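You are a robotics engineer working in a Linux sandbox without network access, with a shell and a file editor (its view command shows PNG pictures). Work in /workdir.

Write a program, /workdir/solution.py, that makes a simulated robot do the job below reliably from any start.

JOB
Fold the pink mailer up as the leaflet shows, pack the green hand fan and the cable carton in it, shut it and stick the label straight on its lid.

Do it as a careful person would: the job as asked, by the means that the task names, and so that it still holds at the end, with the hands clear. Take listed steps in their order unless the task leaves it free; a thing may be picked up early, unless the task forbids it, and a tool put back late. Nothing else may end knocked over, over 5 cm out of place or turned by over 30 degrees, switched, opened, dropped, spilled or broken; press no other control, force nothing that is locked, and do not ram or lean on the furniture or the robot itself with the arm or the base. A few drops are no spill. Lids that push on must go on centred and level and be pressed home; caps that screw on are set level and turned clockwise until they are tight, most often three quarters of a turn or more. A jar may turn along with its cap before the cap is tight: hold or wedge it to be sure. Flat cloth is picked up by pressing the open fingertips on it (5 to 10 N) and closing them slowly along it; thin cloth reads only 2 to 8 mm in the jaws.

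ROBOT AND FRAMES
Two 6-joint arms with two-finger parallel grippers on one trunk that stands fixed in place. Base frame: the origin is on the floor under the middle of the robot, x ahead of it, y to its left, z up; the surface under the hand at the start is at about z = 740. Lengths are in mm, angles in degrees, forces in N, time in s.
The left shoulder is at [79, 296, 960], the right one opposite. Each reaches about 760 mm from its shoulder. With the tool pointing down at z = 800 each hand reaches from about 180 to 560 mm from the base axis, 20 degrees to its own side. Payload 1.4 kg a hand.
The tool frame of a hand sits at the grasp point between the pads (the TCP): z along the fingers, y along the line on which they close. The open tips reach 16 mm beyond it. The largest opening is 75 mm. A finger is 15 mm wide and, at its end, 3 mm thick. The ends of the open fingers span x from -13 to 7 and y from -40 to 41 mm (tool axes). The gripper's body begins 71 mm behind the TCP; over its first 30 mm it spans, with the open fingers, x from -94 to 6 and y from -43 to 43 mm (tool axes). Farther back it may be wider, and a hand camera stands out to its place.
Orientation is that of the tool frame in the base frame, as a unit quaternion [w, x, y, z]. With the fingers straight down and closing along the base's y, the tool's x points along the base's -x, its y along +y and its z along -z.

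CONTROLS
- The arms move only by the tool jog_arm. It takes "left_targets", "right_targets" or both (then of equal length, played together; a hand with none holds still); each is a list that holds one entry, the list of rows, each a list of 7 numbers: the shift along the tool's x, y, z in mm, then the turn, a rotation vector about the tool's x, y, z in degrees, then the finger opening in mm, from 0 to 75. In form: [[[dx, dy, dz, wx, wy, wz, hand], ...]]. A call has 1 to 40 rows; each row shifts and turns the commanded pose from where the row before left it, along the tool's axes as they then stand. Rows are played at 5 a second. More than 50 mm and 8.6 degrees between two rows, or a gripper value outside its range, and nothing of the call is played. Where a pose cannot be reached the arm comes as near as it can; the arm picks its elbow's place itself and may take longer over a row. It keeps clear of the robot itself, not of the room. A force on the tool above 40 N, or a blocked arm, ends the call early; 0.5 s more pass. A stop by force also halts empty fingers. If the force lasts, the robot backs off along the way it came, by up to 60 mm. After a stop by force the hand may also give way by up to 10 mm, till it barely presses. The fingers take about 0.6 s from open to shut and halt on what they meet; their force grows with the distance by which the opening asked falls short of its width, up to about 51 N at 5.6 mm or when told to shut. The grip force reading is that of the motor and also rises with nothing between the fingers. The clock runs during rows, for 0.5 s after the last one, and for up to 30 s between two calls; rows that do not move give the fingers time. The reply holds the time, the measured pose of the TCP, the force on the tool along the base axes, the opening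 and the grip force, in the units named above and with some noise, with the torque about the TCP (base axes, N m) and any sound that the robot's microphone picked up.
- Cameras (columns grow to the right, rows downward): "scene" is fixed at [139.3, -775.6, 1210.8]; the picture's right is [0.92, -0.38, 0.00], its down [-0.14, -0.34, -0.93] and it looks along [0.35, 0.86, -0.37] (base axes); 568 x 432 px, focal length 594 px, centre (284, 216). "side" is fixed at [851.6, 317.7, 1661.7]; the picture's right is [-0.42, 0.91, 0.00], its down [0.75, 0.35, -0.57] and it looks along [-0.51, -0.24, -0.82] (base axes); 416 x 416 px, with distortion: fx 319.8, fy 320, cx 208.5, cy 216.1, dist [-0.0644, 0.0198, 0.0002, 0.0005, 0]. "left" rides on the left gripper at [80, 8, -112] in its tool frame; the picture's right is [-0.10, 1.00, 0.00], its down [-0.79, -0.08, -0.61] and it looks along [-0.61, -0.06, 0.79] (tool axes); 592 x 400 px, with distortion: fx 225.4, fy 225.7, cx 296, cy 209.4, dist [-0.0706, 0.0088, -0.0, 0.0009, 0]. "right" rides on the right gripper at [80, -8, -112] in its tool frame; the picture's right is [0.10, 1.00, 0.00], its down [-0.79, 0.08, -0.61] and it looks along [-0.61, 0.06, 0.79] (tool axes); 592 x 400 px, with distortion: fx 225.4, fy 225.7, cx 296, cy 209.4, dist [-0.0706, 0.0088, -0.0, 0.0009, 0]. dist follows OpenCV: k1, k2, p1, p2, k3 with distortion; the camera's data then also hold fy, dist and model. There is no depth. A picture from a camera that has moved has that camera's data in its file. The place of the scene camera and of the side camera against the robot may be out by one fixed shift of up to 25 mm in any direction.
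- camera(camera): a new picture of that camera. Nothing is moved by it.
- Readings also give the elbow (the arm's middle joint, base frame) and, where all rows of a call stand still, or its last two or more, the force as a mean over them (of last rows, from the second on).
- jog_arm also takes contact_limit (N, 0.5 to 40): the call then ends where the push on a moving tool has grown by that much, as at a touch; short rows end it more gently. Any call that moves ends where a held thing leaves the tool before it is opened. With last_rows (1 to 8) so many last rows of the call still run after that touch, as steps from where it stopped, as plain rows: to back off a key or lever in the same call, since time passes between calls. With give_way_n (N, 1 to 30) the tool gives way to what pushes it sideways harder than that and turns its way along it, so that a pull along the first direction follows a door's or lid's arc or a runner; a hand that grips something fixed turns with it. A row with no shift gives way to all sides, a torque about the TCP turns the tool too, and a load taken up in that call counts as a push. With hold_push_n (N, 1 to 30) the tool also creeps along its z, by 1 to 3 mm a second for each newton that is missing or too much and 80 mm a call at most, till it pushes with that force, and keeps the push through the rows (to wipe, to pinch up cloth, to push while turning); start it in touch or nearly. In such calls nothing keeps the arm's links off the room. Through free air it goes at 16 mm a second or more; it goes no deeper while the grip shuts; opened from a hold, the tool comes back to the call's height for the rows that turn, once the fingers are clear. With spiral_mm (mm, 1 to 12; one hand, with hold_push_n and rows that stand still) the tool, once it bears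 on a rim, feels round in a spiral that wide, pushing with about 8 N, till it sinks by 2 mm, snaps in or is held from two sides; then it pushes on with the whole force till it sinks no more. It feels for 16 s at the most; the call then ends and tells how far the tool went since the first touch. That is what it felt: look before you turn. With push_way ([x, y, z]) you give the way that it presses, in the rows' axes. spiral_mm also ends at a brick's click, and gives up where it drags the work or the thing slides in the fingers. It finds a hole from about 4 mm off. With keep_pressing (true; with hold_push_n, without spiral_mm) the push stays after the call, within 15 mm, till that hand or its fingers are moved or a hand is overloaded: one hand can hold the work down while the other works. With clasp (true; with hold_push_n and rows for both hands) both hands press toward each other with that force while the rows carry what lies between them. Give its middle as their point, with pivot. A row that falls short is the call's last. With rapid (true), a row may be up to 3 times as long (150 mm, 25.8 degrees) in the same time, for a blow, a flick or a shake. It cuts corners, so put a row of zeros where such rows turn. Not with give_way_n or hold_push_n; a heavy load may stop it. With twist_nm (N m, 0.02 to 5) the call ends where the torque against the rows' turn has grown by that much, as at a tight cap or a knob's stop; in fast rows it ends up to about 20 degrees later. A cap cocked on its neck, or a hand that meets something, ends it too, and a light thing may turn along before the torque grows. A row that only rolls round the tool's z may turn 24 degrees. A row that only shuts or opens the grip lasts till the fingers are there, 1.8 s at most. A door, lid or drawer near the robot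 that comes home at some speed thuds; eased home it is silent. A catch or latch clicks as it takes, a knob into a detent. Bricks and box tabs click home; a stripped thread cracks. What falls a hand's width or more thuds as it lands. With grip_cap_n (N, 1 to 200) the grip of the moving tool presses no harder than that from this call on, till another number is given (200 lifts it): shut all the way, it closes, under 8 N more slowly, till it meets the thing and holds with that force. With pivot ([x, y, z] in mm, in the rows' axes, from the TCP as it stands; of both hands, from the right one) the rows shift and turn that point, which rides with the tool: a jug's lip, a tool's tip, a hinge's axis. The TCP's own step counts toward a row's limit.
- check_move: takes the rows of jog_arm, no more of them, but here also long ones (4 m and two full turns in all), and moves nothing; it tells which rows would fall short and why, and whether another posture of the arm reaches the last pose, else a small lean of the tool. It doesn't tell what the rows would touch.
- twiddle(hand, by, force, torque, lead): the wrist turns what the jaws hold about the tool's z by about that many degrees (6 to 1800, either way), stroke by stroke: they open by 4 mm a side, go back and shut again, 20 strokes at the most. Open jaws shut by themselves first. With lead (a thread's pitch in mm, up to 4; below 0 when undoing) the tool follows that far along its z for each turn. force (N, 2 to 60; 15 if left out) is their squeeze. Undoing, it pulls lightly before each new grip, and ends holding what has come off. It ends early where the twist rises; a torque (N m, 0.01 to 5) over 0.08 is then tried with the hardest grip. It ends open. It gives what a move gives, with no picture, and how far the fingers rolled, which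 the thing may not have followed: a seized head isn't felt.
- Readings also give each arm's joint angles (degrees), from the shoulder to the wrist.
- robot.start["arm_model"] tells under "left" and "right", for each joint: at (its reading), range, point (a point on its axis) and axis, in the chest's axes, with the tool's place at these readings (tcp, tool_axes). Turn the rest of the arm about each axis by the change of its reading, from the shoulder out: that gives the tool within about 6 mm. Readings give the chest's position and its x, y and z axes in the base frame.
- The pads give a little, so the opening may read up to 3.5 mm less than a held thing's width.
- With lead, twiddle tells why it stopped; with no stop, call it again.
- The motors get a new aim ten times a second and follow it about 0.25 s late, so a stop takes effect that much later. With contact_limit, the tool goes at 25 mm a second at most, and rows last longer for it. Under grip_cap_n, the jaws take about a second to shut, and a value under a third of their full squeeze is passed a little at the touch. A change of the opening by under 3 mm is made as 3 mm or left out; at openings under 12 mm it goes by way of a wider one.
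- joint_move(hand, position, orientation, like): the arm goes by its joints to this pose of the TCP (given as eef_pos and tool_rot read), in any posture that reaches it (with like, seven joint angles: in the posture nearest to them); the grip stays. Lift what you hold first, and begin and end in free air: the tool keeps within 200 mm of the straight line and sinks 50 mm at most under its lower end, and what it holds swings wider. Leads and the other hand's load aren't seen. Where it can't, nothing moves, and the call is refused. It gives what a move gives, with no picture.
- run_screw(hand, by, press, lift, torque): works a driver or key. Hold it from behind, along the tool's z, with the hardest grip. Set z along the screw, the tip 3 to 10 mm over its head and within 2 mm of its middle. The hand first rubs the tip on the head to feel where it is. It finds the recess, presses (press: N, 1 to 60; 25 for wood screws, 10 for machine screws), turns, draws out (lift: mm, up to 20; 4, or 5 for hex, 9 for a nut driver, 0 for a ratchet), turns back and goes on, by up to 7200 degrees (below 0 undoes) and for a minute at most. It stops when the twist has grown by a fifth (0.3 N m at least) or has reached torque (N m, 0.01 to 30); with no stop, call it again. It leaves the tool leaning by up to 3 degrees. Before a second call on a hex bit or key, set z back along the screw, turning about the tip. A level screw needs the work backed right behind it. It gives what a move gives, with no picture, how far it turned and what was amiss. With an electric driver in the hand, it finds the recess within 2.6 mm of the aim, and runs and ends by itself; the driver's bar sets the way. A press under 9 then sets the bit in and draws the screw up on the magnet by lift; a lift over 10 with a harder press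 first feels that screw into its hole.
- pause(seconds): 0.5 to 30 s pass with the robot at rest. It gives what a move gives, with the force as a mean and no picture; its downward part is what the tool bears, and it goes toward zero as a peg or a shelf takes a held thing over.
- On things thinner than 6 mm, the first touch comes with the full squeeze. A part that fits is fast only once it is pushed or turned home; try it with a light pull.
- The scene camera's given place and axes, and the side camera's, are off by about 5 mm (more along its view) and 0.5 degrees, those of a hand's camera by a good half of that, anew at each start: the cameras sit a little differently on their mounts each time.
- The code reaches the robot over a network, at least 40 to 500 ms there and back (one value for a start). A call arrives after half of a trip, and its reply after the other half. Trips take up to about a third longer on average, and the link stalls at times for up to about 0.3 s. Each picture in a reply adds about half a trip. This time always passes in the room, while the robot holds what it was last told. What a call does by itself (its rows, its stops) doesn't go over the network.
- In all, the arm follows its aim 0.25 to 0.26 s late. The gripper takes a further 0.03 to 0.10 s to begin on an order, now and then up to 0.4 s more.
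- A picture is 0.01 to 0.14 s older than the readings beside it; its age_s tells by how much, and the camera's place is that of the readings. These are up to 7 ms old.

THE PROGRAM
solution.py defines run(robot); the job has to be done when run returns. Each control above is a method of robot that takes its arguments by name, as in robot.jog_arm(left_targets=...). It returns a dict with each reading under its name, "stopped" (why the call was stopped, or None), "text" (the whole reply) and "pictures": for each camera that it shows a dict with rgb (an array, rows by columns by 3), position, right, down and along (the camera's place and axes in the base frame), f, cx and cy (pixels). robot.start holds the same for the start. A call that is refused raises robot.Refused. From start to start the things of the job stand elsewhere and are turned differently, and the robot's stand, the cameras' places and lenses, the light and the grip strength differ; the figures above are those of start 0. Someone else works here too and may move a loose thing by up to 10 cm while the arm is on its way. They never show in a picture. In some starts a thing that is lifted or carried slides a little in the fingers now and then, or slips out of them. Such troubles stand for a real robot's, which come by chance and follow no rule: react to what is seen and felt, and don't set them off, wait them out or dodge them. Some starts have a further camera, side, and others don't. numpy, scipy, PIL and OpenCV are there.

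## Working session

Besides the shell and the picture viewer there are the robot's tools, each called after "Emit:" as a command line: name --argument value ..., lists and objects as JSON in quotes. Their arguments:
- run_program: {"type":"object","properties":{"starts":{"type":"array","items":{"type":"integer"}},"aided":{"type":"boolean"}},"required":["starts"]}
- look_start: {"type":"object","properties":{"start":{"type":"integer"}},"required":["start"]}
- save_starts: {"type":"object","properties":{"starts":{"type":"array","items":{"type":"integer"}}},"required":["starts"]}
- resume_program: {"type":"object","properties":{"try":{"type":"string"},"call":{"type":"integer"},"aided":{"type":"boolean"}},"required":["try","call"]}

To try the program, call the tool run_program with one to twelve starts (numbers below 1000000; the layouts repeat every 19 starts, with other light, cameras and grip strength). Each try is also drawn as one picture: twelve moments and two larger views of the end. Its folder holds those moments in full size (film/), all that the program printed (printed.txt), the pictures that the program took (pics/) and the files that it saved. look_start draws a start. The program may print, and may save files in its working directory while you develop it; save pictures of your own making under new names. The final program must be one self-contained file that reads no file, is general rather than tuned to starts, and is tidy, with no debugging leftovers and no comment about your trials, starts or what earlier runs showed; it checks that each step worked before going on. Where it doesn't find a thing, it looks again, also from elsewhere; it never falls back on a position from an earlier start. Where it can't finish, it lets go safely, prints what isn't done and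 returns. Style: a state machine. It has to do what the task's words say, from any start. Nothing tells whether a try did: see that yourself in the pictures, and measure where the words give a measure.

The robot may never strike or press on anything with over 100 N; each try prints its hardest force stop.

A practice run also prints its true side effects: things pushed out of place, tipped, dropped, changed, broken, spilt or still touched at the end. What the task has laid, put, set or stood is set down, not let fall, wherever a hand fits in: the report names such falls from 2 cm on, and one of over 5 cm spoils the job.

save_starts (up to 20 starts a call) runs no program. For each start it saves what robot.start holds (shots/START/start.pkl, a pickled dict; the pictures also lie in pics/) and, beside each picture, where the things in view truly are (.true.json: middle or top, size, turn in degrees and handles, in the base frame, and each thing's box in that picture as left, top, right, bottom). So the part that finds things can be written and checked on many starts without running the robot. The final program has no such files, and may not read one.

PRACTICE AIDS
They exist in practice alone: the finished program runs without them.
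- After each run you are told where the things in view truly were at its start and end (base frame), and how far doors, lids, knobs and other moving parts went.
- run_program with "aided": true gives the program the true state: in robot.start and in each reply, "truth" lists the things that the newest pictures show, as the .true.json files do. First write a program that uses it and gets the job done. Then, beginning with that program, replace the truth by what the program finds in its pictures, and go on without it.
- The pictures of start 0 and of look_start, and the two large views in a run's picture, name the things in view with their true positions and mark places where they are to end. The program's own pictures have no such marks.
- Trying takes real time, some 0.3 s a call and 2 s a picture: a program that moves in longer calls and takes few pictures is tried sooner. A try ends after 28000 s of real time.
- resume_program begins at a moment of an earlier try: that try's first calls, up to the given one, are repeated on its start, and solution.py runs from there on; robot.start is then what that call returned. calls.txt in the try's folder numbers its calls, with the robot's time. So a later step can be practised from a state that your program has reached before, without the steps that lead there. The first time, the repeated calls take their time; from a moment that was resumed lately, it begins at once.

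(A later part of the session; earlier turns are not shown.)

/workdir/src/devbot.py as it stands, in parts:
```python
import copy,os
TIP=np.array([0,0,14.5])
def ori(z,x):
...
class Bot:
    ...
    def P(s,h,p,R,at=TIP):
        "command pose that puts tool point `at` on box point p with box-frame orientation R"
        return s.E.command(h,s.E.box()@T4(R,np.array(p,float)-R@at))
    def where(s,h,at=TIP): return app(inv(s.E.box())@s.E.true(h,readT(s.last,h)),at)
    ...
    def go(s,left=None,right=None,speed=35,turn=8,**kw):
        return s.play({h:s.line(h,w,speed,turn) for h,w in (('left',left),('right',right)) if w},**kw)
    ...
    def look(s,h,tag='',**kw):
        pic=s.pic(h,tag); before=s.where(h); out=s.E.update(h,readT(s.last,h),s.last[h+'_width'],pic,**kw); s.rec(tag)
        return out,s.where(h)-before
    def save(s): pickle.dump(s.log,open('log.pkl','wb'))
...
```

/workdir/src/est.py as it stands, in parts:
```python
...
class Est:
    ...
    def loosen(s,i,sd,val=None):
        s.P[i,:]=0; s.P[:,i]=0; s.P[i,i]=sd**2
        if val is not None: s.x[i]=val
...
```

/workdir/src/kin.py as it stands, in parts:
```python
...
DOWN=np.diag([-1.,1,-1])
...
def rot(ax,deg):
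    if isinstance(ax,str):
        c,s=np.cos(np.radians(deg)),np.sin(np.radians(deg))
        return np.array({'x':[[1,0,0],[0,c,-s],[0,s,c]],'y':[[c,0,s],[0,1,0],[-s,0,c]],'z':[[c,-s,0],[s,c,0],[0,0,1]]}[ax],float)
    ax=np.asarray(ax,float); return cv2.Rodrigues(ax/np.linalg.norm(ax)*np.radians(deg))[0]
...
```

View /workdir/tmp/a.png

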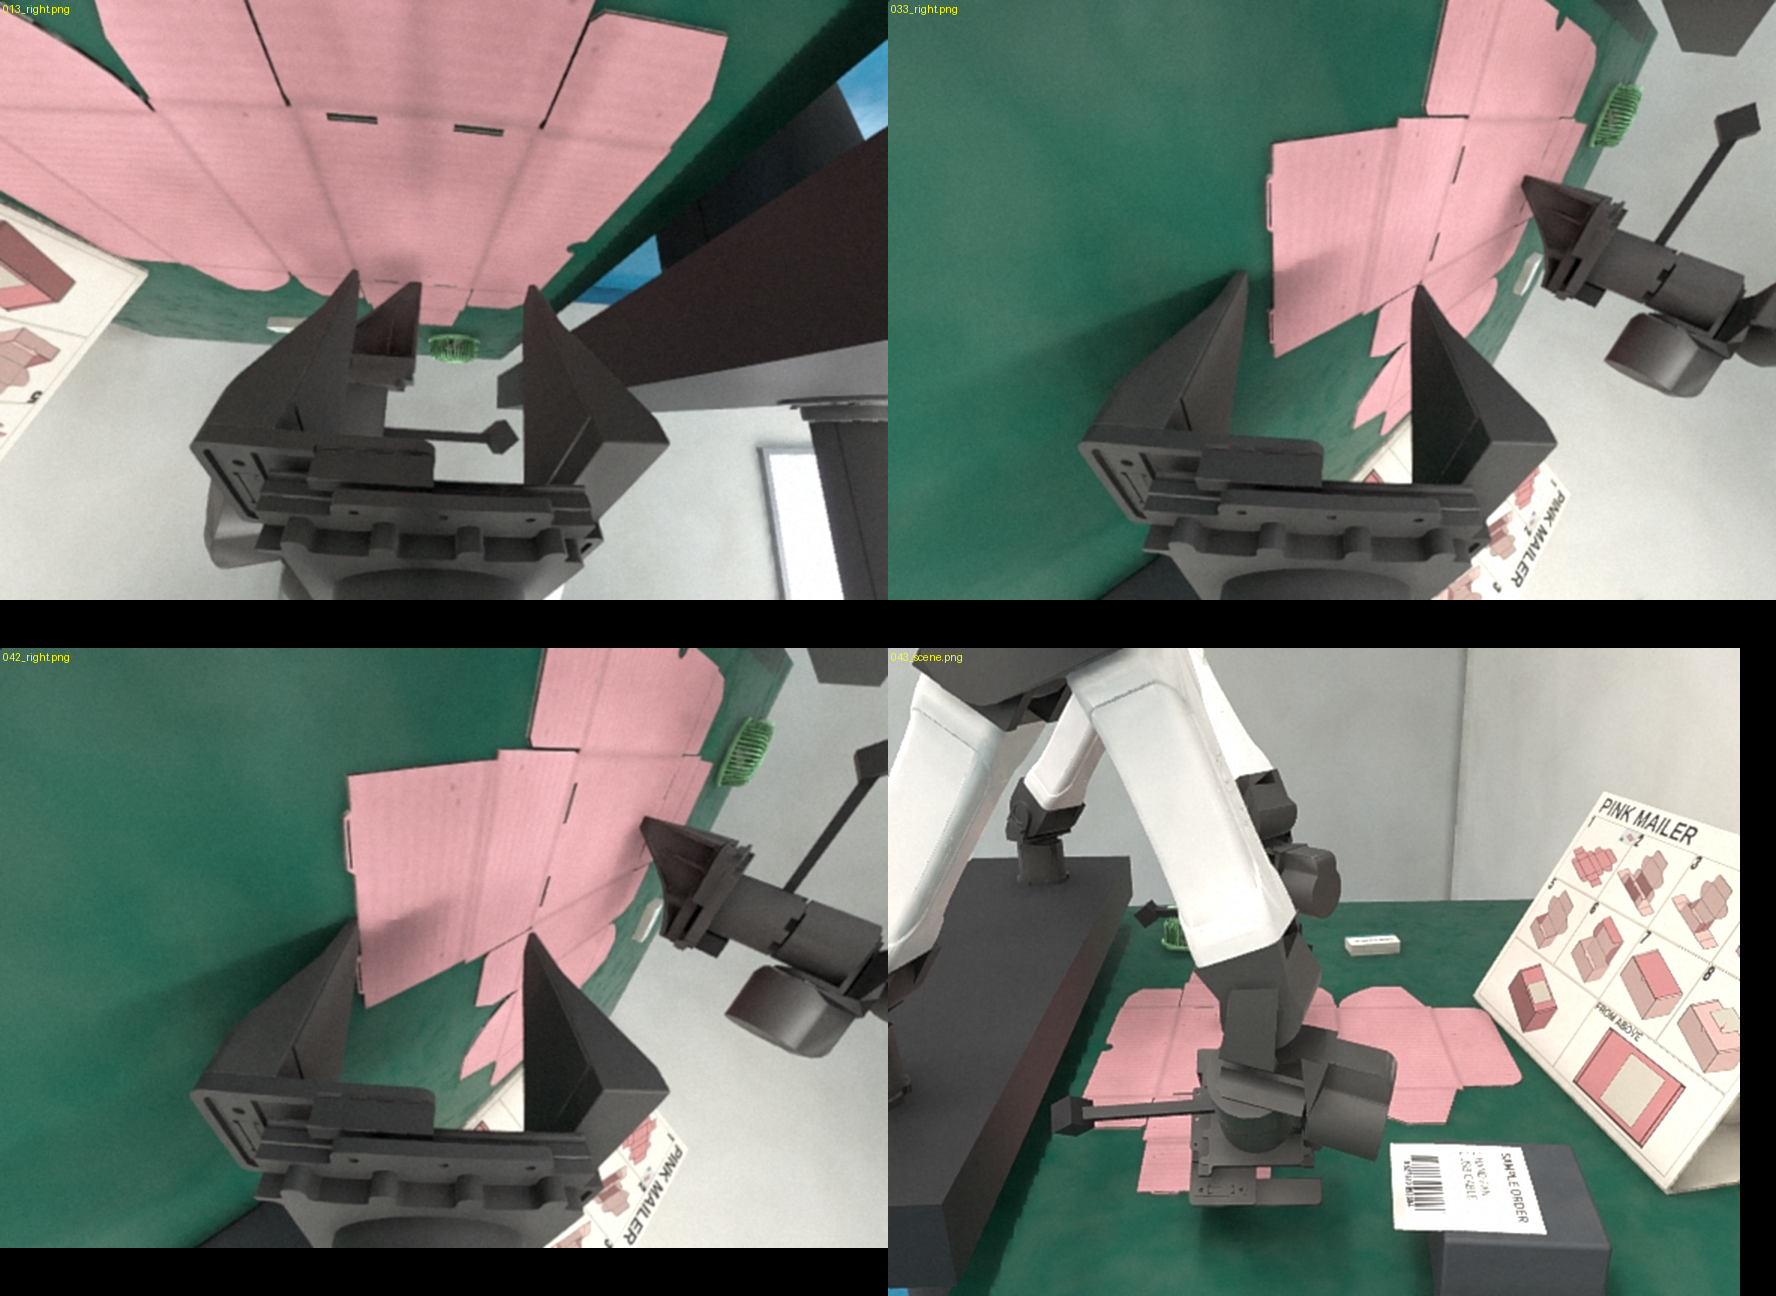

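```bash
cd /workdir; sed -i 's/^TIP=np.array(\[0,0,14.5\])/TIP=np.array([0,0,16.])/' src/devbot.py; cat > src/e3.py <<'E'
def run(robot):
    b=Bot(robot,('005_start2',23))
    try:
        b.go(left=[b.P('left',(0,60,-28),DOWN)],tag='press')
        at=TIP+[0,-37.5,0]
        for tilt,push in ((0,8),(12,8),(25,8),(-10,8),(0,14),(12,14)):
            R=rot('x',tilt)@DOWN; z0=3*np.sin(np.radians(max(tilt,0)))
            b.go(right=[b.P('right',(0,-278,15),R,at)],quiet=True)
            for k in range(3): b.E.loosen(42+k,[3,3,1][k])
            b.look('right')
            b.go(right=[b.P('right',(0,-274,z0-3),R,at)],quiet=True,speed=6)
            b.go(right=[b.P('right',(0,-267+push,z0-3),R,at)],speed=4,tag=f'tilt {tilt} push {push}',show=('box',)); print(b.where('right',at))
            b.go(right=[b.P('right',(0,-267+push,14),R,at)],speed=6,tag='  lift',show=('outerR','topR','innerR')); print(b.where('right',at))
            b.go(right=[b.P('right',(0,-267+push+3,30),R,at)],speed=6,tag='  lift',show=('outerR','topR','innerR'))
            b.go(right=[b.P('right',(0,-280,30),R,at)],speed=10,tag='  off',show=('outerR','topR','innerR'))
    finally: b.save()
E
cat src/kin.py src/est.py src/devbot.py src/e3.py > solution.py
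```

```text
(no output)
```

Emit:
resume_program --try "runs/005_start2" --call 23 --aided true

```text
start 2: the program ran to its end; ended at 88 s after 43 calls; force stops 0; side effects: mb is still touched; picture: runs/006_start2/film.png
truly, at the start (base frame, mm): pink mailer middle [318.0, -10.0, 741.0], turned -92.0 degrees; green hand fan middle [248.0, 391.0, 761.0], turned -166.0 degrees; pink mailer inside top [322.0, -10.0, 743.0], turned -92.0 degrees; cable carton middle [532.0, 304.0, 749.0], turned -173.0 degrees; label middle [503.0, -377.0, 815.0], turned -97.0 degrees; pink mailer left inner wall middle [325.0, 222.0, 741.0], turned to 0.0 degrees (shut 90.0, open 0.0); pink mailer left wall top middle [324.0, 182.0, 741.0], turned to 0.0 degrees (shut 90.0, open 0.0); pink mailer left outer wall middle [322.0, 141.0, 741.0], turned to 0.0 degrees (shut 90.0, open 0.0); pink mailer left back ear middle [420.0, 125.0, 741.0], turned to 0.0 degrees (shut 90.0, open 0.0); pink mailer right front ear middle [216.0, -144.0, 741.0], turned to -0.0 degrees (shut 90.0, open 0.0); pink mailer right outer wall middle [313.0, -160.0, 741.0], turned to -0.0 degrees (shut 90.0, open 0.0); pink mailer left front ear middle [224.0, 131.0, 741.0], turned to -0.0 degrees (shut 90.0, open 0.0); pink mailer front wall middle [219.0, -7.0, 741.0], turned to 0.0 degrees (shut 90.0, open 0.0); pink mailer right wall top middle [312.0, -201.0, 741.0], turned to 0.0 degrees (shut 90.0, open 0.0); pink mailer right back ear middle [412.0, -150.0, 741.0], turned to 0.0 degrees (shut 90.0, open 0.0); pink mailer right inner wall middle [311.0, -242.0, 741.0], turned to 0.0 degrees (shut 90.0, open 0.0)
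truly, at the end (base frame, mm): pink mailer middle [318.0, -10.0, 741.0], turned -92.0 degrees; green hand fan middle [248.0, 391.0, 761.0], turned -166.0 degrees; pink mailer inside top [322.0, -10.0, 743.0], turned -92.0 degrees; cable carton middle [532.0, 304.0, 749.0], turned -173.0 degrees; label middle [503.0, -377.0, 815.0], turned -97.0 degrees; pink mailer right inner wall middle [311.0, -242.0, 742.0], turned to 0.3 degrees (shut 90.0, open 0.0); pink mailer right wall top middle [312.0, -201.0, 742.0], turned to 0.1 degrees (shut 90.0, open 0.0); pink mailer left outer wall middle [322.0, 141.0, 741.0], turned to 0.0 degrees (shut 90.0, open 0.0); pink mailer right outer wall middle [314.0, -161.0, 742.0], turned to 0.0 degrees (shut 90.0, open 0.0); pink mailer front wall middle [219.0, -7.0, 741.0], turned to 0.0 degrees (shut 90.0, open 0.0); pink mailer back wall middle [417.0, -13.0, 741.0], turned to 0.0 degrees (shut 90.0, open 0.0); pink mailer left front ear middle [224.0, 131.0, 742.0], turned to 0.0 degrees (shut 90.0, open 0.0); pink mailer left back ear middle [420.0, 125.0, 741.0], turned to 0.0 degrees (shut 90.0, open 0.0); pink mailer left wall top middle [324.0, 182.0, 742.0], turned to -0.0 degrees (shut 90.0, open 0.0); pink mailer right back ear middle [412.0, -150.0, 742.0], turned to 0.0 degrees (shut 90.0, open 0.0); pink mailer right front ear middle [216.0, -144.0, 742.0], turned to 0.0 degrees (shut 90.0, open 0.0)
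truly, parts that move: pink mailer left inner wall turns from 90 (shut) to 0 (open) degrees: 0 at the start, 0 to 0 on the way, -0 at the end; pink mailer left wall top turns from 90 (shut) to 0 (open) degrees: 0 at the start, 0 to 0 on the way, -0 at the end; pink mailer left outer wall turns from 90 (shut) to 0 (open) degrees: 0 at the start, 0 to 0 on the way, 0 at the end; pink mailer left back ear turns from 90 (shut) to 0 (open) degrees: 0 at the start, 0 to 0 on the way, 0 at the end; pink mailer right front ear turns from 90 (shut) to 0 (open) degrees: -0 at the start, -0 to -0 on the way, 0 at the end; pink mailer right outer wall turns from 90 (shut) to 0 (open) degrees: -0 at the start, -0 to 6.4 on the way, 0 at the end; pink mailer left front ear turns from 90 (shut) to 0 (open) degrees: -0 at the start, -0 to -0 on the way, 0 at the end; pink mailer front wall turns from 90 (shut) to 0 (open) degrees: 0 at the start, 0 to 0 on the way, 0 at the end
.7] e [-1.  -0.2 -0.3] F [ 3.  1. -2.] outerR=0.0 topR=-0.2 innerR=0.2
#35 tilt 12 push 8 r at [  -0.3 -227.9    7.6] e [-0.2 -5.8  2.3] F [-3. -3.  3.] box=[[318.0, -10.0, 741.0], -92.0, 0]
[  -0.3 -264.7    0.5]
#36   lift r at [  -0.9 -227.5   19.3] e [-0.9 -5.4 -2.6] F [ 0. -1. -1.] outerR=2.9 topR=1.2 innerR=1.0
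[  -0.9 -264.4   12.3]
#37   lift r at [  -2.1 -221.3   35.7] e [-2.2 -1.9 -2.2] F [-0.  0. -1.] outerR=-0.0 topR=1.1 innerR=1.0
#38   off r at [  -1.2 -242.6   37.9] e [-1.2  0.8  0.1] F [ 0.  2. -2.] outerR=-0.0 topR=1.1 innerR=1.0
#42 tilt 25 push 8 r at [   2.6 -237.1   15.2] e [  2.9 -12.6   1.3] F [-0. -4.  6.] box=[[318.0, -10.0, 741.0], -92.0, 0]
[   2.4 -271.7    0.9]
#43   lift r at [   0.3 -229.9   27. ] e [ 0.5 -5.  -2.7] F [-2. -0.  0.] outerR=3.3 topR=1.4 innerR=1.2
[   0.4 -264.4   12.1]
#44   lift r at [  -0.4 -227.3   42.4] e [-0.2 -5.4 -3.3] F [ 1. -1. -1.] outerR=6.4 topR=4.1 innerR=3.7
#45   off r at [  -1.  -245.7   45.5] e [-0.9  0.4 -0.2] F [-1.  1. -0.] outerR=-0.0 topR=0.4 innerR=0.5
#49 tilt -10 push 8 r at [   0.2 -237.3    9.8] e [  0.4 -15.7  19.3] F [ 0. -5. 16.] box=[[318.0, -10.0, 741.0], -92.0, 0]
[   0.4 -273.8   18.4]
#50   lift r at [  -0.3 -235.6   11.9] e [ -0.3 -14.    4.3] F [ 2. -0. -0.] outerR=0.0 topR=-0.4 innerR=0.4
[  -0.  -272.2   20.3]
#51   lift r at [  -1.7 -221.5   21.1] e [-1.7 -2.5 -2.5] F [ 2.  1. -1.] outerR=0.0 topR=-0.4 innerR=0.4
#52   off r at [  -1.9 -243.1   23.5] e [-2.  -0.1 -0. ] F [1. 0. 0.] outerR=0.0 topR=-0.4 innerR=0.4
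#56 tilt 0 push 14 r at [  -2.  -230.9    4. ] e [ -2.  -16.    6.8] F [-1. -5.  6.] box=[[318.0, -10.0, 741.0], -92.0, 0]
[  -1.8 -268.4    6.1]
#57   lift r at [  -1.1 -219.6   13.3] e [-1.1 -4.3 -0.8] F [ 3.  1. -3.] outerR=0.0 topR=-0.3 innerR=0.3
[  -0.8 -257.1   13.6]
#58   lift r at [  -1.  -214.9   29.1] e [-1.  -2.5 -1. ] F [-1. -0. -1.] outerR=0.0 topR=-0.3 innerR=0.3
#59   off r at [  -0.3 -242.    29.8] e [-0.3  0.5 -0.3] F [ 2.  1. -0.] outerR=0.0 topR=-0.3 innerR=0.3
#63 tilt 12 push 14 r at [   0.1 -227.1    6.8] e [  0.3 -11.1   1.4] F [-1. -4.  1.] box=[[318.0, -10.0, 741.0], -92.0, 0]
[   0.3 -264.     0.5]
#64   lift r at [  -0.2 -227.2   18.2] e [ -0.2 -11.2  -3.7] F [ 0. -2. -2.] outerR=2.9 topR=1.3 innerR=1.1
[  -0.  -264.1   11.9]
#65   lift r at [  -0.2 -224.3   34.4] e [ -0.1 -11.3  -3.5] F [ 0. -2. -0.] outerR=5.7 topR=4.9 innerR=4.5
#66   off r at [   0.4 -243.5   37.4] e [ 0.4 -0.1 -0.4] F [ 1.  0. -0.] outerR=0.0 topR=0.1 innerR=0.3
```

```bash
cd /workdir; ls; ls src tmp runs; wc -l src/*.py
```

```text
pics
runs
shots
solution.py
src
start0
tmp
runs:
002_start0
003_start0
004_start1
004_start2
005_start2
006_start2

src:
dev0.py
devbot.py
e1.py
e2.py
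e3.py
est.py
flat.py
kin.py

tmp:
a.png
b.png
ba.py
cal.pkl
cal1.py
cal2.py
cal3.py
fing.py
geo.py
kinfit.py
o.txt
rect.py
sheet.py
summ.py
templ.png
test_est.py
tmpl.py
   51 src/dev0.py
   82 src/devbot.py
   22 src/e1.py
   28 src/e2.py
   16 src/e3.py
  159 src/est.py
   45 src/flat.py
   53 src/kin.py
  456 total
```

```bash
cd /workdir; cat src/kin.py src/est.py
```

```text
import numpy as np, cv2, pickle, time
from scipy.spatial.transform import Rotation as Rot
from scipy.optimize import least_squares
from scipy.ndimage import map_coordinates
np.set_printoptions(suppress=True, precision=1, linewidth=200)
H=('left','right')
SIDE={'left':1,'right':-1}
DOWN=np.diag([-1.,1,-1])
LIM=np.array([[-148,173],[-88,118],[2,175],[-88,88],[2,178],[-118,118]],float)
def q2R(q): return Rot.from_quat([q[1],q[2],q[3],q[0]]).as_matrix()
def rot(ax,deg):
    if isinstance(ax,str):
        c,s=np.cos(np.radians(deg)),np.sin(np.radians(deg))
        return np.array({'x':[[1,0,0],[0,c,-s],[0,s,c]],'y':[[c,0,s],[0,1,0],[-s,0,c]],'z':[[c,-s,0],[s,c,0],[0,0,1]]}[ax],float)
    ax=np.asarray(ax,float); return cv2.Rodrigues(ax/np.linalg.norm(ax)*np.radians(deg))[0]
def rv(R): return np.degrees(Rot.from_matrix(R).as_rotvec())
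def vr(v): return cv2.Rodrigues(np.radians(np.asarray(v,float)))[0]
def T4(R=np.eye(3),p=(0,0,0)):
    T=np.eye(4); T[:3,:3]=R; T[:3,3]=p; return T
def inv(T): return T4(T[:3,:3].T,-T[:3,:3].T@T[:3,3])
def app(T,P): return np.asarray(P,float)@T[:3,:3].T+T[:3,3]
WRIST=np.array([44.1,0,165.8])
def chain(h,q):
    s=-SIDE[h]; out=[]
    R=rot('z',s*q[0]); p=np.array([60,-300*s,960.]); out.append((p,s*R[:,2],R))
    p=p+R@[20.1,0,0]; R=R@rot('y',q[1]); out.append((p,R[:,1],R))
    p=p+R@[0,0,264]; R=R@rot('y',q[2]); out.append((p,R[:,1],R))
    p=p+R@[-60,0,244.9]; R=R@rot('y',q[3]); out.append((p,R[:,1],R))
    p=p+R@[0,0,74.4]; R=R@rot('x',s*(q[4]-90)); out.append((p,s*R[:,0],R))
    R=R@rot('z',s*q[5]); out.append((p,s*R[:,2],R))
    return out,T4(R,p+R@WRIST)
def fk(h,q): return chain(h,q)[1]
def ik(h,T):
    s=-SIDE[h]; R=T[:3,:3]; W=T[:3,3]-R@WRIST-[60,-300*s,960]
    az=np.degrees(np.arctan2(W[1],W[0])); M=rot('z',-az)@R
    phi=np.arctan2(M[0,2],M[2,2])%(2*np.pi); yaw=np.degrees(np.arcsin(np.clip(-M[1,2],-1,1))); roll=np.degrees(np.arctan2(M[1,0],M[1,1]))
    r=np.hypot(W[0],W[1])-20.1-74.4*np.sin(phi); z=W[2]-74.4*np.cos(phi)
    L=np.hypot(60,244.9); c=(r*r+z*z-264**2-L*L)/(2*264*L)
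    e=np.arccos(np.clip(c,-1,1)); q1=np.degrees(np.arctan2(r,z)-np.arctan2(L*np.sin(e),264+L*np.cos(e))); q2=np.degrees(e+np.arctan2(60,244.9))
    if c>1: q2-=(c-1)*500
    return np.array([s*az,q1,q2,np.degrees(phi)-q1-q2,90+s*yaw,s*roll])
def margin(q): return min((q-LIM[:,0]).min(),(LIM[:,1]-q).min(),q[2]-22)
def joints(r,h): return np.delete(np.array(r[h+'_joint angles'],float),2)
def readT(r,h): return T4(q2R(r[h+'_tool_rot']),r[h+'_eef_pos'])
def lerpT(A,B,t): return T4(A[:3,:3]@vr(t*rv(A[:3,:3].T@B[:3,:3])),A[:3,3]+t*(B[:3,3]-A[:3,3]))
def camT(pic):
    U,_,V=np.linalg.svd(np.array([pic['right'],pic['down'],pic['along']]).T); return T4(U@V,pic['position'])
def project(pic,Q):
    z=np.maximum(Q[...,2],1e-3); x=np.clip(Q[...,0]/z,-2.2,2.2); y=np.clip(Q[...,1]/z,-2.2,2.2)
    if 'dist' in pic:
        k1,k2,p1,p2,k3=pic['dist']; r2=x*x+y*y; f=1+k1*r2+k2*r2*r2+k3*r2**3
        x,y=x*f+2*p1*x*y+p2*(r2+2*x*x),y*f+p1*(r2+2*y*y)+2*p2*x*y
    return np.stack([pic['f']*x+pic['cx'],pic.get('fy',pic['f'])*y+pic['cy']],-1)
TABLE=740.; CARD=3.
# panel: parent, hinge point, hinge axis, outline (flat), flags: which edges are cut
def _panels():
    P={}
    def add(name,parent,pt,ax,poly,folds):
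        poly=np.array(poly,float); e=np.roll(poly,-1,0)-poly
        sgn=np.sign(np.sum(poly[:,0]*e[:,1]-poly[:,1]*e[:,0]))
        P[name]=dict(parent=parent,pt=np.array([*pt,CARD/2]),ax=np.array([*ax,0.]),poly=poly,sgn=sgn,folds=folds)
    sym=lambda half:half+[(x,-y) for x,y in half[::-1]]
    add('base',None,(0,0),(0,1),sym([(-61.5,113.3),(61.5,113.3)]),(0,1,2,3))
    add('front','base',(-61.5,0),(0,1),sym([(-126,4),(-130,9),(-136.5,10.7),(-136.5,110),(-61.5,110)]),(3,4,5))
    add('back','base',(61.5,0),(0,-1),sym([(61.5,110),(136.5,110)]),(0,1,2,3))
    add('lid','back',(136.5,0),(0,-1),sym([(136.5,102),(256.5,102)]),(0,1,2,3))
    add('tuck','lid',(256.5,0),(0,-1),sym([(256.5,97.6),(305,97.6),(314,95.8),(320,91.5),(324,85.5),(325.8,77)]),(11,))
    for n,s in (('L',1),('R',-1)):
        m=lambda poly:[(x,y*s) for x,y in poly]
        ear=[(64.3,110),(64.3,164),(67,167),(118.5,167),(132,143),(134.5,110)]
        add('fear'+n,'front',(0,110*s),(s,0),m([(-x,y) for x,y in ear]),(5,))
        add('bear'+n,'back',(0,110*s),(s,0),m(ear),(5,))
        add('wing'+n,'lid',(0,102*s),(s,0),m([(139,102),(139.5,112),(143,122),(154.6,139.3),(174.3,156.7),(191,168),(228.5,168),(250,102)]),(7,))
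        add('outer'+n,'base',(0,113.3*s),(s,0),m([(-63.2,113.3),(-63.2,188.3),(63.2,188.3),(63.2,113.3)]),(1,3))
        add('top'+n,'outer'+n,(0,188.3*s),(s,0),m([(-59.3,188.3),(-59.3,195.3),(59.3,195.3),(59.3,188.3)]),(1,3))
        add('inner'+n,'top'+n,(0,195.3*s),(s,0),m([(-59.2,195.3),(-56.4,267),(-44,267),(-42,270),(-22,270),(-20,267),(20,267),(22,270),(42,270),(44,267),(56.4,267),(59.2,195.3)]),(11,))
    return P
PANELS=_panels(); NAMES=list(PANELS); HINGES=NAMES[1:]
def panel_poses(B,ang):
    T={'base':B}
    for n in HINGES:
        p=PANELS[n]; R=rot(p['ax'],ang[n]); T[n]=T[p['parent']]@T4(R,p['pt']-R@p['pt'])
    return T
def ancestors(n): return [] if n=='base' else [n]+ancestors(PANELS[n]['parent'])
def _samples():
    P=[];N=[];K=[];F=[]
    for k,n in enumerate(NAMES):
        p=PANELS[n]; poly=p['poly']
        for e,(a,b) in enumerate(zip(poly,np.roll(poly,-1,0))):
            L=np.linalg.norm(b-a)
            if L<6 or (n[:5]=='inner' and e in (3,7)): continue
            nrm=np.array([(b-a)[1],-(b-a)[0]])/L*p['sgn']
            for t in np.linspace(3/L,1-3/L,max(1,int(L/4.5))): P.append([*(a+t*(b-a)),0]);N.append([*nrm,0]);K.append(k);F.append(e in p['folds'])
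    return np.array(P),np.array(N),np.array(K),np.array(F)
SP,SN,SK,SF=_samples()
MOUNT={'left':T4(np.array([[-0.0975,-0.7872,-0.609],[0.9952,-0.0772,-0.0595],[-0.0002,-0.612,0.7909]]),[80,8,-112]),
       'right':T4(np.array([[0.0975,-0.7872,-0.609],[0.9952,0.0772,0.0595],[0.0002,-0.612,0.7909]]),[80,-8,-112])}
for _h in H:
    _U,_,_V=np.linalg.svd(MOUNT[_h][:3,:3]); MOUNT[_h][:3,:3]=_U@_V
FINGER=np.array([[-45.1,0,-41.2],[-10.3,0,10.1],[6.8,0,13.2],[6.8,2.25,13.2],[7.2,6.65,-13.7],[7.8,23.1,-55]])
def finger_samples(w):
    P=[];D=[]
    for s in (1,-1):
        for a,ts in ((0,np.linspace(.35,.9,6) if w>20 else []),(2,[.5,.5]),(3,np.linspace(.12,.85,7)),(4,np.linspace(.08,.85,12))):
            d=FINGER[a+1]-FINGER[a]
            for t in ts: P.append((FINGER[a]+t*d+[0,w/2,0])*[1,s,1]); D.append(d/np.linalg.norm(d)*[s,1,s])
    return np.array(P),np.array(D)
def gravity_torque(h,q):
    ch,_=chain(h,q); ms=[0,1.2,1.0,.45,.35,.9]; off=[[0,0,0],[0,0,130],[-50,0,120],[0,0,55],[0,0,5],[5,0,70]]
    com=np.array([p+R@o for (p,_,R),o in zip(ch,off)]); out=np.zeros(6)
    for j in range(1,5):
        d=((com[j:]-ch[j][0])*np.array(ms[j:])[:,None]).sum(0); a=ch[j][1]; out[j]=9.81e-3*(d[0]*a[1]-d[1]*a[0])
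    return out
def edge_search(img,u,nn,rad):
    """strongest fall of img along nn"""
    ts=np.arange(-rad-3,rad+3.1,.25); q=u[:,None]+ts[None,:,None]*nn[:,None]
    v=map_coordinates(img,[q[...,1],q[...,0]],order=1,cval=np.nan)
    g=np.nan_to_num(v[:,:-8]-v[:,8:]); k=g[:,8:-8].argmax(1)+8; I=np.arange(len(k))
    kk=k[:,None]+np.arange(-5,6); w=np.maximum(g[I[:,None],kk]-.4*g[I,k][:,None],0)+1e-9
    off=(ts[4:-4][kk]*w).sum(1)/w.sum(1)
    return u+off[:,None]*nn,g[I,k],v[I,k-4],v[I,k+12]
def normals2d(pic,Q,D):
    u=project(pic,Q); t=project(pic,Q+D)-u; nn=t[:,::-1]*[1,-1]
    return u,nn/(np.linalg.norm(nn,axis=1)[:,None]+1e-9)
def pinkness(rgb):
    f=rgb.astype(np.float32); return f[...,0]-f[...,1]
def twist(A,B):
    D=B@inv(A); w=cv2.Rodrigues(D[:3,:3])[0].ravel(); return np.r_[w,D[:3,3]]
def inside(poly,p):
    a=poly[None]; b=np.roll(poly,-1,0)[None]; x,y=p[:,:1],p[:,1:2]
    with np.errstate(all='ignore'):
        return (((a[...,1]>y)!=(b[...,1]>y))&(x<a[...,0]+(y-a[...,1])*(b[...,0]-a[...,0])/(b[...,1]-a[...,1]))).sum(1)%2==1
class Est:
    ARM={'left':slice(0,21),'right':slice(21,42)}; BOX=slice(42,48); ANG=slice(48,48+len(HINGES))
    def __init__(s):
        s.x=np.zeros(s.ANG.stop); sd=np.zeros(len(s.x))+1e-3
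        for h in H:
            s.x[s.ARM[h]][17:]=[.04,.1,.6,1.05]
            sd[s.ARM[h]]=[1.5,1.5,1.5,3,3,2.5]+[.25]*3+[2,2,4]+[8,8,4,.7,.7]+[.04,.06,.25,.3]
        s.P=np.diag(sd**2)
    def idx(s,n): return s.ANG.start+HINGES.index(n)
    def loosen(s,i,sd,val=None):
        s.P[i,:]=0; s.P[:,i]=0; s.P[i,i]=sd**2
        if val is not None: s.x[i]=val
    def box(s,x=None):
        b=(s.x if x is None else x)[s.BOX]; return T4(rot('z',b[2])@vr([b[4],b[5],0]),[b[0],b[1],TABLE+b[3]])
    def angles(s,x=None): return dict(zip(HINGES,(s.x if x is None else x)[s.ANG]))
    def _base(s,h,a):
        R=vr([a[15],a[16],0]); p=np.array([60,300*SIDE[h],960.]); return T4(R,p-R@p+a[12:15])
    def true(s,h,T,x=None):
        a=(s.x if x is None else x)[s.ARM[h]]; q=ik(h,T)
        return s._base(h,a)@fk(h,q+a[:6]+np.r_[0,a[17:],0]*gravity_torque(h,q))
    def command(s,h,T):
        a=s.x[s.ARM[h]]; q=ik(h,inv(s._base(h,a))@T)-a[:6]; k=np.r_[0,a[17:],0]
        return fk(h,q-k*gravity_torque(h,q-k*gravity_torque(h,q)))
    def mount(s,h,x=None):
        a=(s.x if x is None else x)[s.ARM[h]]; return MOUNT[h]@T4(vr(a[6:9]),a[9:12])
    def camera(s,h,T,x=None): return s.true(h,T,x)@s.mount(h,x)
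    def update(s,h,T,w,pic,radii=(10,7,5,3,3),x0=None,fingers=True):
        n=len(s.x); pk=pinkness(pic['rgb']); grey=-pic['rgb'].astype(np.float32).mean(2)
        Pi=np.zeros((n+6,n+6)); Pi[:n,:n]=np.linalg.inv(s.P); Pi[n:,n:]=np.diag(1/np.array([.12]*3+[.7,.7,.5])**2)
        prior=np.r_[s.x,np.zeros(6)]; z=prior.copy()
        if x0 is not None: z[:n]=x0
        def cam(z):
            Tt=s.true(h,T,z); return T4(vr(z[n:n+3])@Tt[:3,:3],Tt[:3,3]+z[n+3:])@s.mount(h,z)
        def diff(f,idx):
            A=f(z); out=np.zeros((6,n+6))
            for i in idx: d=z.copy(); d[i]+=.01; out[:,i]=twist(A,f(d))/.01
            return out
        def wrench(C,P,nn):
            Ci=inv(C); u=project(pic,app(Ci,P)); g=np.stack([((project(pic,app(Ci,P+.1*e))-u)*nn).sum(1)/.1 for e in np.eye(3)],1)
            return np.c_[np.cross(P,g),g],u
        ai=np.arange(n)[s.ARM[h]]
        Jc=diff(cam,np.r_[ai,n:n+6]); Jm=diff(lambda z:s.mount(h,z),ai[6:12])
        for rad in radii:
            C=cam(z); Tp=panel_poses(s.box(z),s.angles(z)); Jb=diff(s.box,np.arange(n)[s.BOX])
            A=np.array([Tp[k] for k in NAMES])[SK]; R=A[:,:3,:3]
            P=np.einsum('nij,nj->ni',R,SP+[0,0,CARD/2])+A[:,:3,3]; up=R[:,:,2]; N=np.einsum('nij,nj->ni',R,SN)
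            face=np.sign(((C[:3,3]-P)*up).sum(1)); P=P+up*face[:,None]*CARD/2
            Ci=inv(C); Q=app(Ci,P); u,nn=normals2d(pic,Q,np.cross(N,up)@C[:3,:3]); nn*=np.sign(((project(pic,app(Ci,P+N))-u)*nn).sum(1))[:,None]
            tg,g,vi,vo=edge_search(pk,u,nn,rad)
            ok=(g>25)&(vo<-8)&(vi>18)&(Q[:,2]>20)&~SF
            W,_=wrench(C,P[ok],nn[ok]); r=((u-tg)*nn).sum(1)[ok]; J=W@(Jb-Jc)
            for j in HINGES:
                p=PANELS[j]; ax=Tp[j][:3,:3]@p['ax']; tw=np.radians(np.r_[ax,-np.cross(ax,app(Tp[j],p['pt']))])
                J[:,s.idx(j)]=(W@tw)*np.array([j in ancestors(k) for k in NAMES])[SK[ok]]
            sig=np.full(len(r),max(.8,rad/4)); used=ok.sum()
            if fingers:
                FPt,FD=finger_samples(w); Mt=s.mount(h,z); u2,n2=normals2d(pic,app(inv(Mt),FPt),FD@Mt[:3,:3])
                t2,g2,_,_=edge_search(grey,u2,n2,min(rad,8)); out=t2+2.5*n2
                k2=(g2>30)&(map_coordinates(pk,[out[:,1],out[:,0]],order=1)>18)
                W2,_=wrench(Mt,FPt[k2],n2[k2]); r=np.r_[r,((u2-t2)*n2).sum(1)[k2]]; J=np.r_[J,-W2@Jm]; sig=np.r_[sig,np.full(k2.sum(),max(.6,rad/4))]
            dz=np.zeros(n+6)
            for _ in range(4):
                wt=1/(sig**2+(r+J@dz)**2); Hs=J.T@(J*wt[:,None])+Pi
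                dz=-np.linalg.solve(Hs,J.T@(r*wt)+Pi@(z-prior))
            z=z+dz
        s.x=z[:n]; s.P=np.linalg.inv(Hs)[:n,:n]; s.cam=cam(z); s.noise=z[n:]
        return used,np.median(np.abs(r+J@dz)) if len(r) else 9
def blank_template(a,step):
    T=np.zeros((int(720/step),)*2,np.uint8)
    for p in PANELS.values(): cv2.fillPoly(T,[np.int32(((p['poly']@rot('z',a)[:2,:2].T)[:,::-1]+360)/step*16)],1,shift=4)
    return T
def find_blank(pic,C,yaws,step=4.):
    pk=pinkness(pic['rgb']); X,Y=np.meshgrid(np.arange(-200,1000,step),np.arange(-700,700,step),indexing='ij')
    Q=app(inv(C),np.stack([X,Y,X*0+TABLE+CARD],-1)); uv=project(pic,Q).astype(np.float32)
    r=cv2.remap(np.where(pk>18,1,np.where(pk<-12,-1,0)).astype(np.float32),uv[...,0],uv[...,1],cv2.INTER_LINEAR)
    r*=(np.exp(-np.linalg.norm(Q,axis=-1)/250)*(Q[...,2]>30)).astype(np.float32); best=None
    for a in yaws:
        m=cv2.matchTemplate(r,blank_template(a,step).astype(np.float32),cv2.TM_CCORR); i,j=np.unravel_index(m.argmax(),m.shape)
        if best is None or m[i,j]>best[0]: best=(m[i,j],X[i,j]+360,Y[i,j]+360,a)
    return np.array(best[1:],float),best[0]/max(1e-6,r[r>0].sum())
```

```bash
cd /workdir; cat src/devbot.py src/e3.py
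```

```text
import copy,os
TIP=np.array([0,0,16.])
def ori(z,x):
    z=np.array(z,float); z/=np.linalg.norm(z); x=np.array(x,float); x=x-z*(x@z); x/=np.linalg.norm(x); return np.c_[x,np.cross(z,x),z]
class Bot:
    def __init__(s,robot,resume=None):
        s.r=robot; s.last=robot.start; s.log=[]; s.n=0; s.E=Est()
        s.T={h:readT(robot.start,h) for h in H}
        s.g={h:min(75.,max(0,robot.start[h+'_width'])) for h in H}
        if resume:
            l=[l for l in pickle.load(open(f'/workdir/runs/{resume[0]}/log.pkl','rb')) if l['n']==resume[1]][-1]
            s.n=l['n']; s.E.x,s.E.P=l['x'],l['P']
            for h in H: s.T[h],s.g[h]=l['cmd'][h]
    def P(s,h,p,R,at=TIP):
        "command pose that puts tool point `at` on box point p with box-frame orientation R"
        return s.E.command(h,s.E.box()@T4(R,np.array(p,float)-R@at))
    def where(s,h,at=TIP): return app(inv(s.E.box())@s.E.true(h,readT(s.last,h)),at)
    def line(s,h,wps,speed=35,turn=8):
        out=[]; T,g=s.T[h],s.g[h]
        for w in wps:
            T1,g1=w if isinstance(w,tuple) else (w,g)
            if T1 is None: T1=T
            n=int(max(1,np.ceil(np.linalg.norm(T1[:3,3]-T[:3,3])/speed),np.ceil(np.linalg.norm(rv(T[:3,:3].T@T1[:3,:3]))/turn)))
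            out+=[(lerpT(T,T1,(i+1)/n),g1) for i in range(n)]; T,g=T1,g1
        return out
    def arc(s,h,T1,g=None,speed=40,turn=8):
        q0,q1=ik(h,s.T[h]),ik(h,T1); g=s.g[h] if g is None else g
        for n in range(1,200):
            Ts=[fk(h,q0+(q1-q0)*i/n) for i in range(n+1)]
            if all(np.linalg.norm(a[:3,3]-b[:3,3])<speed and np.linalg.norm(rv(a[:3,:3].T@b[:3,:3]))<turn for a,b in zip(Ts,Ts[1:])): return [(T,g) for T in Ts[1:]]
    def play(s,paths,tag='',quiet=False,show=(),**kw):
        n=max(map(len,paths.values()))
        for i in range(0,n,40):
            rows={}
            for h,path in paths.items():
                path=path+[path[-1]]*(n-len(path)); rows[h]=[]
                for T,g in path[i:i+40]:
                    if margin(ik(h,T))<0: raise RuntimeError(f'LIMIT {tag} {h} {ik(h,T)}')
                    D=inv(s.T[h])@T; rows[h].append([*map(float,D[:3,3]),*map(float,rv(D[:3,:3])),float(g)]); s.T[h]=T; s.g[h]=g
            s.last=s.r.jog_arm(**{h+'_targets':[rows[h]] for h in rows},**kw); s.n+=1
            s.rec(tag)
            ex=[x for x in s.last['text'].split('\n') if ': ' in x and not x.startswith(('left_','right_','time','chest','left joints','right joints')) or ': ' not in x]
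            if s.last['stopped'] or ex: print('  STOP',s.last['stopped'],ex)
            if s.last['stopped']: break
        if not quiet:
            tr=s.truth()
            print('#%d'%s.n,tag,*[f"{h[0]} at {s.where(h)} e {s.E.box()[:3,:3].T@(app(readT(s.last,h),TIP)-app(s.T[h],TIP))} F {np.array(s.last[h+'_ft_force']).round()}" for h in paths],*[f"{k}={tr[k].get('now',[tr[k].get('centre'),tr[k].get('yaw'),tr[k].get('tilt')])}" for k in show if k in tr])
        return s.last
    def go(s,left=None,right=None,speed=35,turn=8,**kw):
        return s.play({h:s.line(h,w,speed,turn) for h,w in (('left',left),('right',right)) if w},**kw)
    def rec(s,tag,**kw):
        s.log.append(dict(tag=tag,n=s.n,x=s.E.x.copy(),P=s.E.P.copy(),cmd={h:(s.T[h].copy(),s.g[h]) for h in H},r={k:v for k,v in s.last.items() if k!='pictures'},**kw))
    def pic(s,cam,tag=''):
        r=s.r.camera(camera=cam); s.n+=1; s.last=dict(s.last,truth=r.get('truth',[])); s.rec(tag,cam=cam,pic=r['pictures'][cam]); return r['pictures'][cam]
    def look(s,h,tag='',**kw):
        pic=s.pic(h,tag); before=s.where(h); out=s.E.update(h,readT(s.last,h),s.last[h+'_width'],pic,**kw); s.rec(tag)
        return out,s.where(h)-before
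    def save(s): pickle.dump(s.log,open('log.pkl','wb'))
    def truth(s):
        sh={'left':'L','right':'R'}; out={}
        for t in s.last.get('truth',[]):
            w=t['name'].replace('pink mailer ','').split()
            k={'front ear':'fear','back ear':'bear','inner wall':'inner','outer wall':'outer','wall top':'top','lid wing':'wing'}.get(' '.join(w[1:]))
            out[k+sh[w[0]] if k and w[0] in sh else {'pink':'box','green':'fan','cable':'carton'}.get(w[0],w[-1] if w[0]=='label' else w[0])]=t
        return out
    def park(s,h): return T4(DOWN,[280,400*SIDE[h],960])
    def calibrate(s):
        E=s.E
        for h in H:
            pic=s.r.start['pictures'][h]; T=readT(s.r.start,h); b,sc=find_blank(pic,E.camera(h,T),np.arange(-45,46,3.))
            if h=='left':
                for k in range(3): E.loosen(42+k,[30,30,5][k],b[k])
            x0=E.x.copy(); x0[42:45]=b; print(E.update(h,T,75,pic,(16,12,8,5,3,3),x0),sc)
        for k in range(3):
            paths={}
            for h in H:
                g=SIDE[h]; p,R=[((0,150*g,110),rot('x',-25*g)@DOWN),((40,170*g,90),rot('z',-80*g)@rot('y',5)@DOWN),((-30,110*g,90),rot('x',-10*g)@rot('z',-40*g)@DOWN)][k]
                paths[h]=s.arc(h,s.P(h,p,R),75)
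                paths[h]+=paths[h][-1:]
            s.play(paths,quiet=True)
            for h in H: print(s.look(h,'cal'),end='')
        print()
def run(robot):
    b=Bot(robot,('005_start2',23))
    try:
        b.go(left=[b.P('left',(0,60,-28),DOWN)],tag='press')
        at=TIP+[0,-37.5,0]
        for tilt,push in ((0,8),(12,8),(25,8),(-10,8),(0,14),(12,14)):
            R=rot('x',tilt)@DOWN; z0=3*np.sin(np.radians(max(tilt,0)))
            b.go(right=[b.P('right',(0,-278,15),R,at)],quiet=True)
            for k in range(3): b.E.loosen(42+k,[3,3,1][k])
            b.look('right')
            b.go(right=[b.P('right',(0,-274,z0-3),R,at)],quiet=True,speed=6)
            b.go(right=[b.P('right',(0,-267+push,z0-3),R,at)],speed=4,tag=f'tilt {tilt} push {push}',show=('box',)); print(b.where('right',at))
            b.go(right=[b.P('right',(0,-267+push,14),R,at)],speed=6,tag='  lift',show=('outerR','topR','innerR')); print(b.where('right',at))
            b.go(right=[b.P('right',(0,-267+push+3,30),R,at)],speed=6,tag='  lift',show=('outerR','topR','innerR'))
            b.go(right=[b.P('right',(0,-280,30),R,at)],speed=10,tag='  off',show=('outerR','topR','innerR'))
    finally: b.save()
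```

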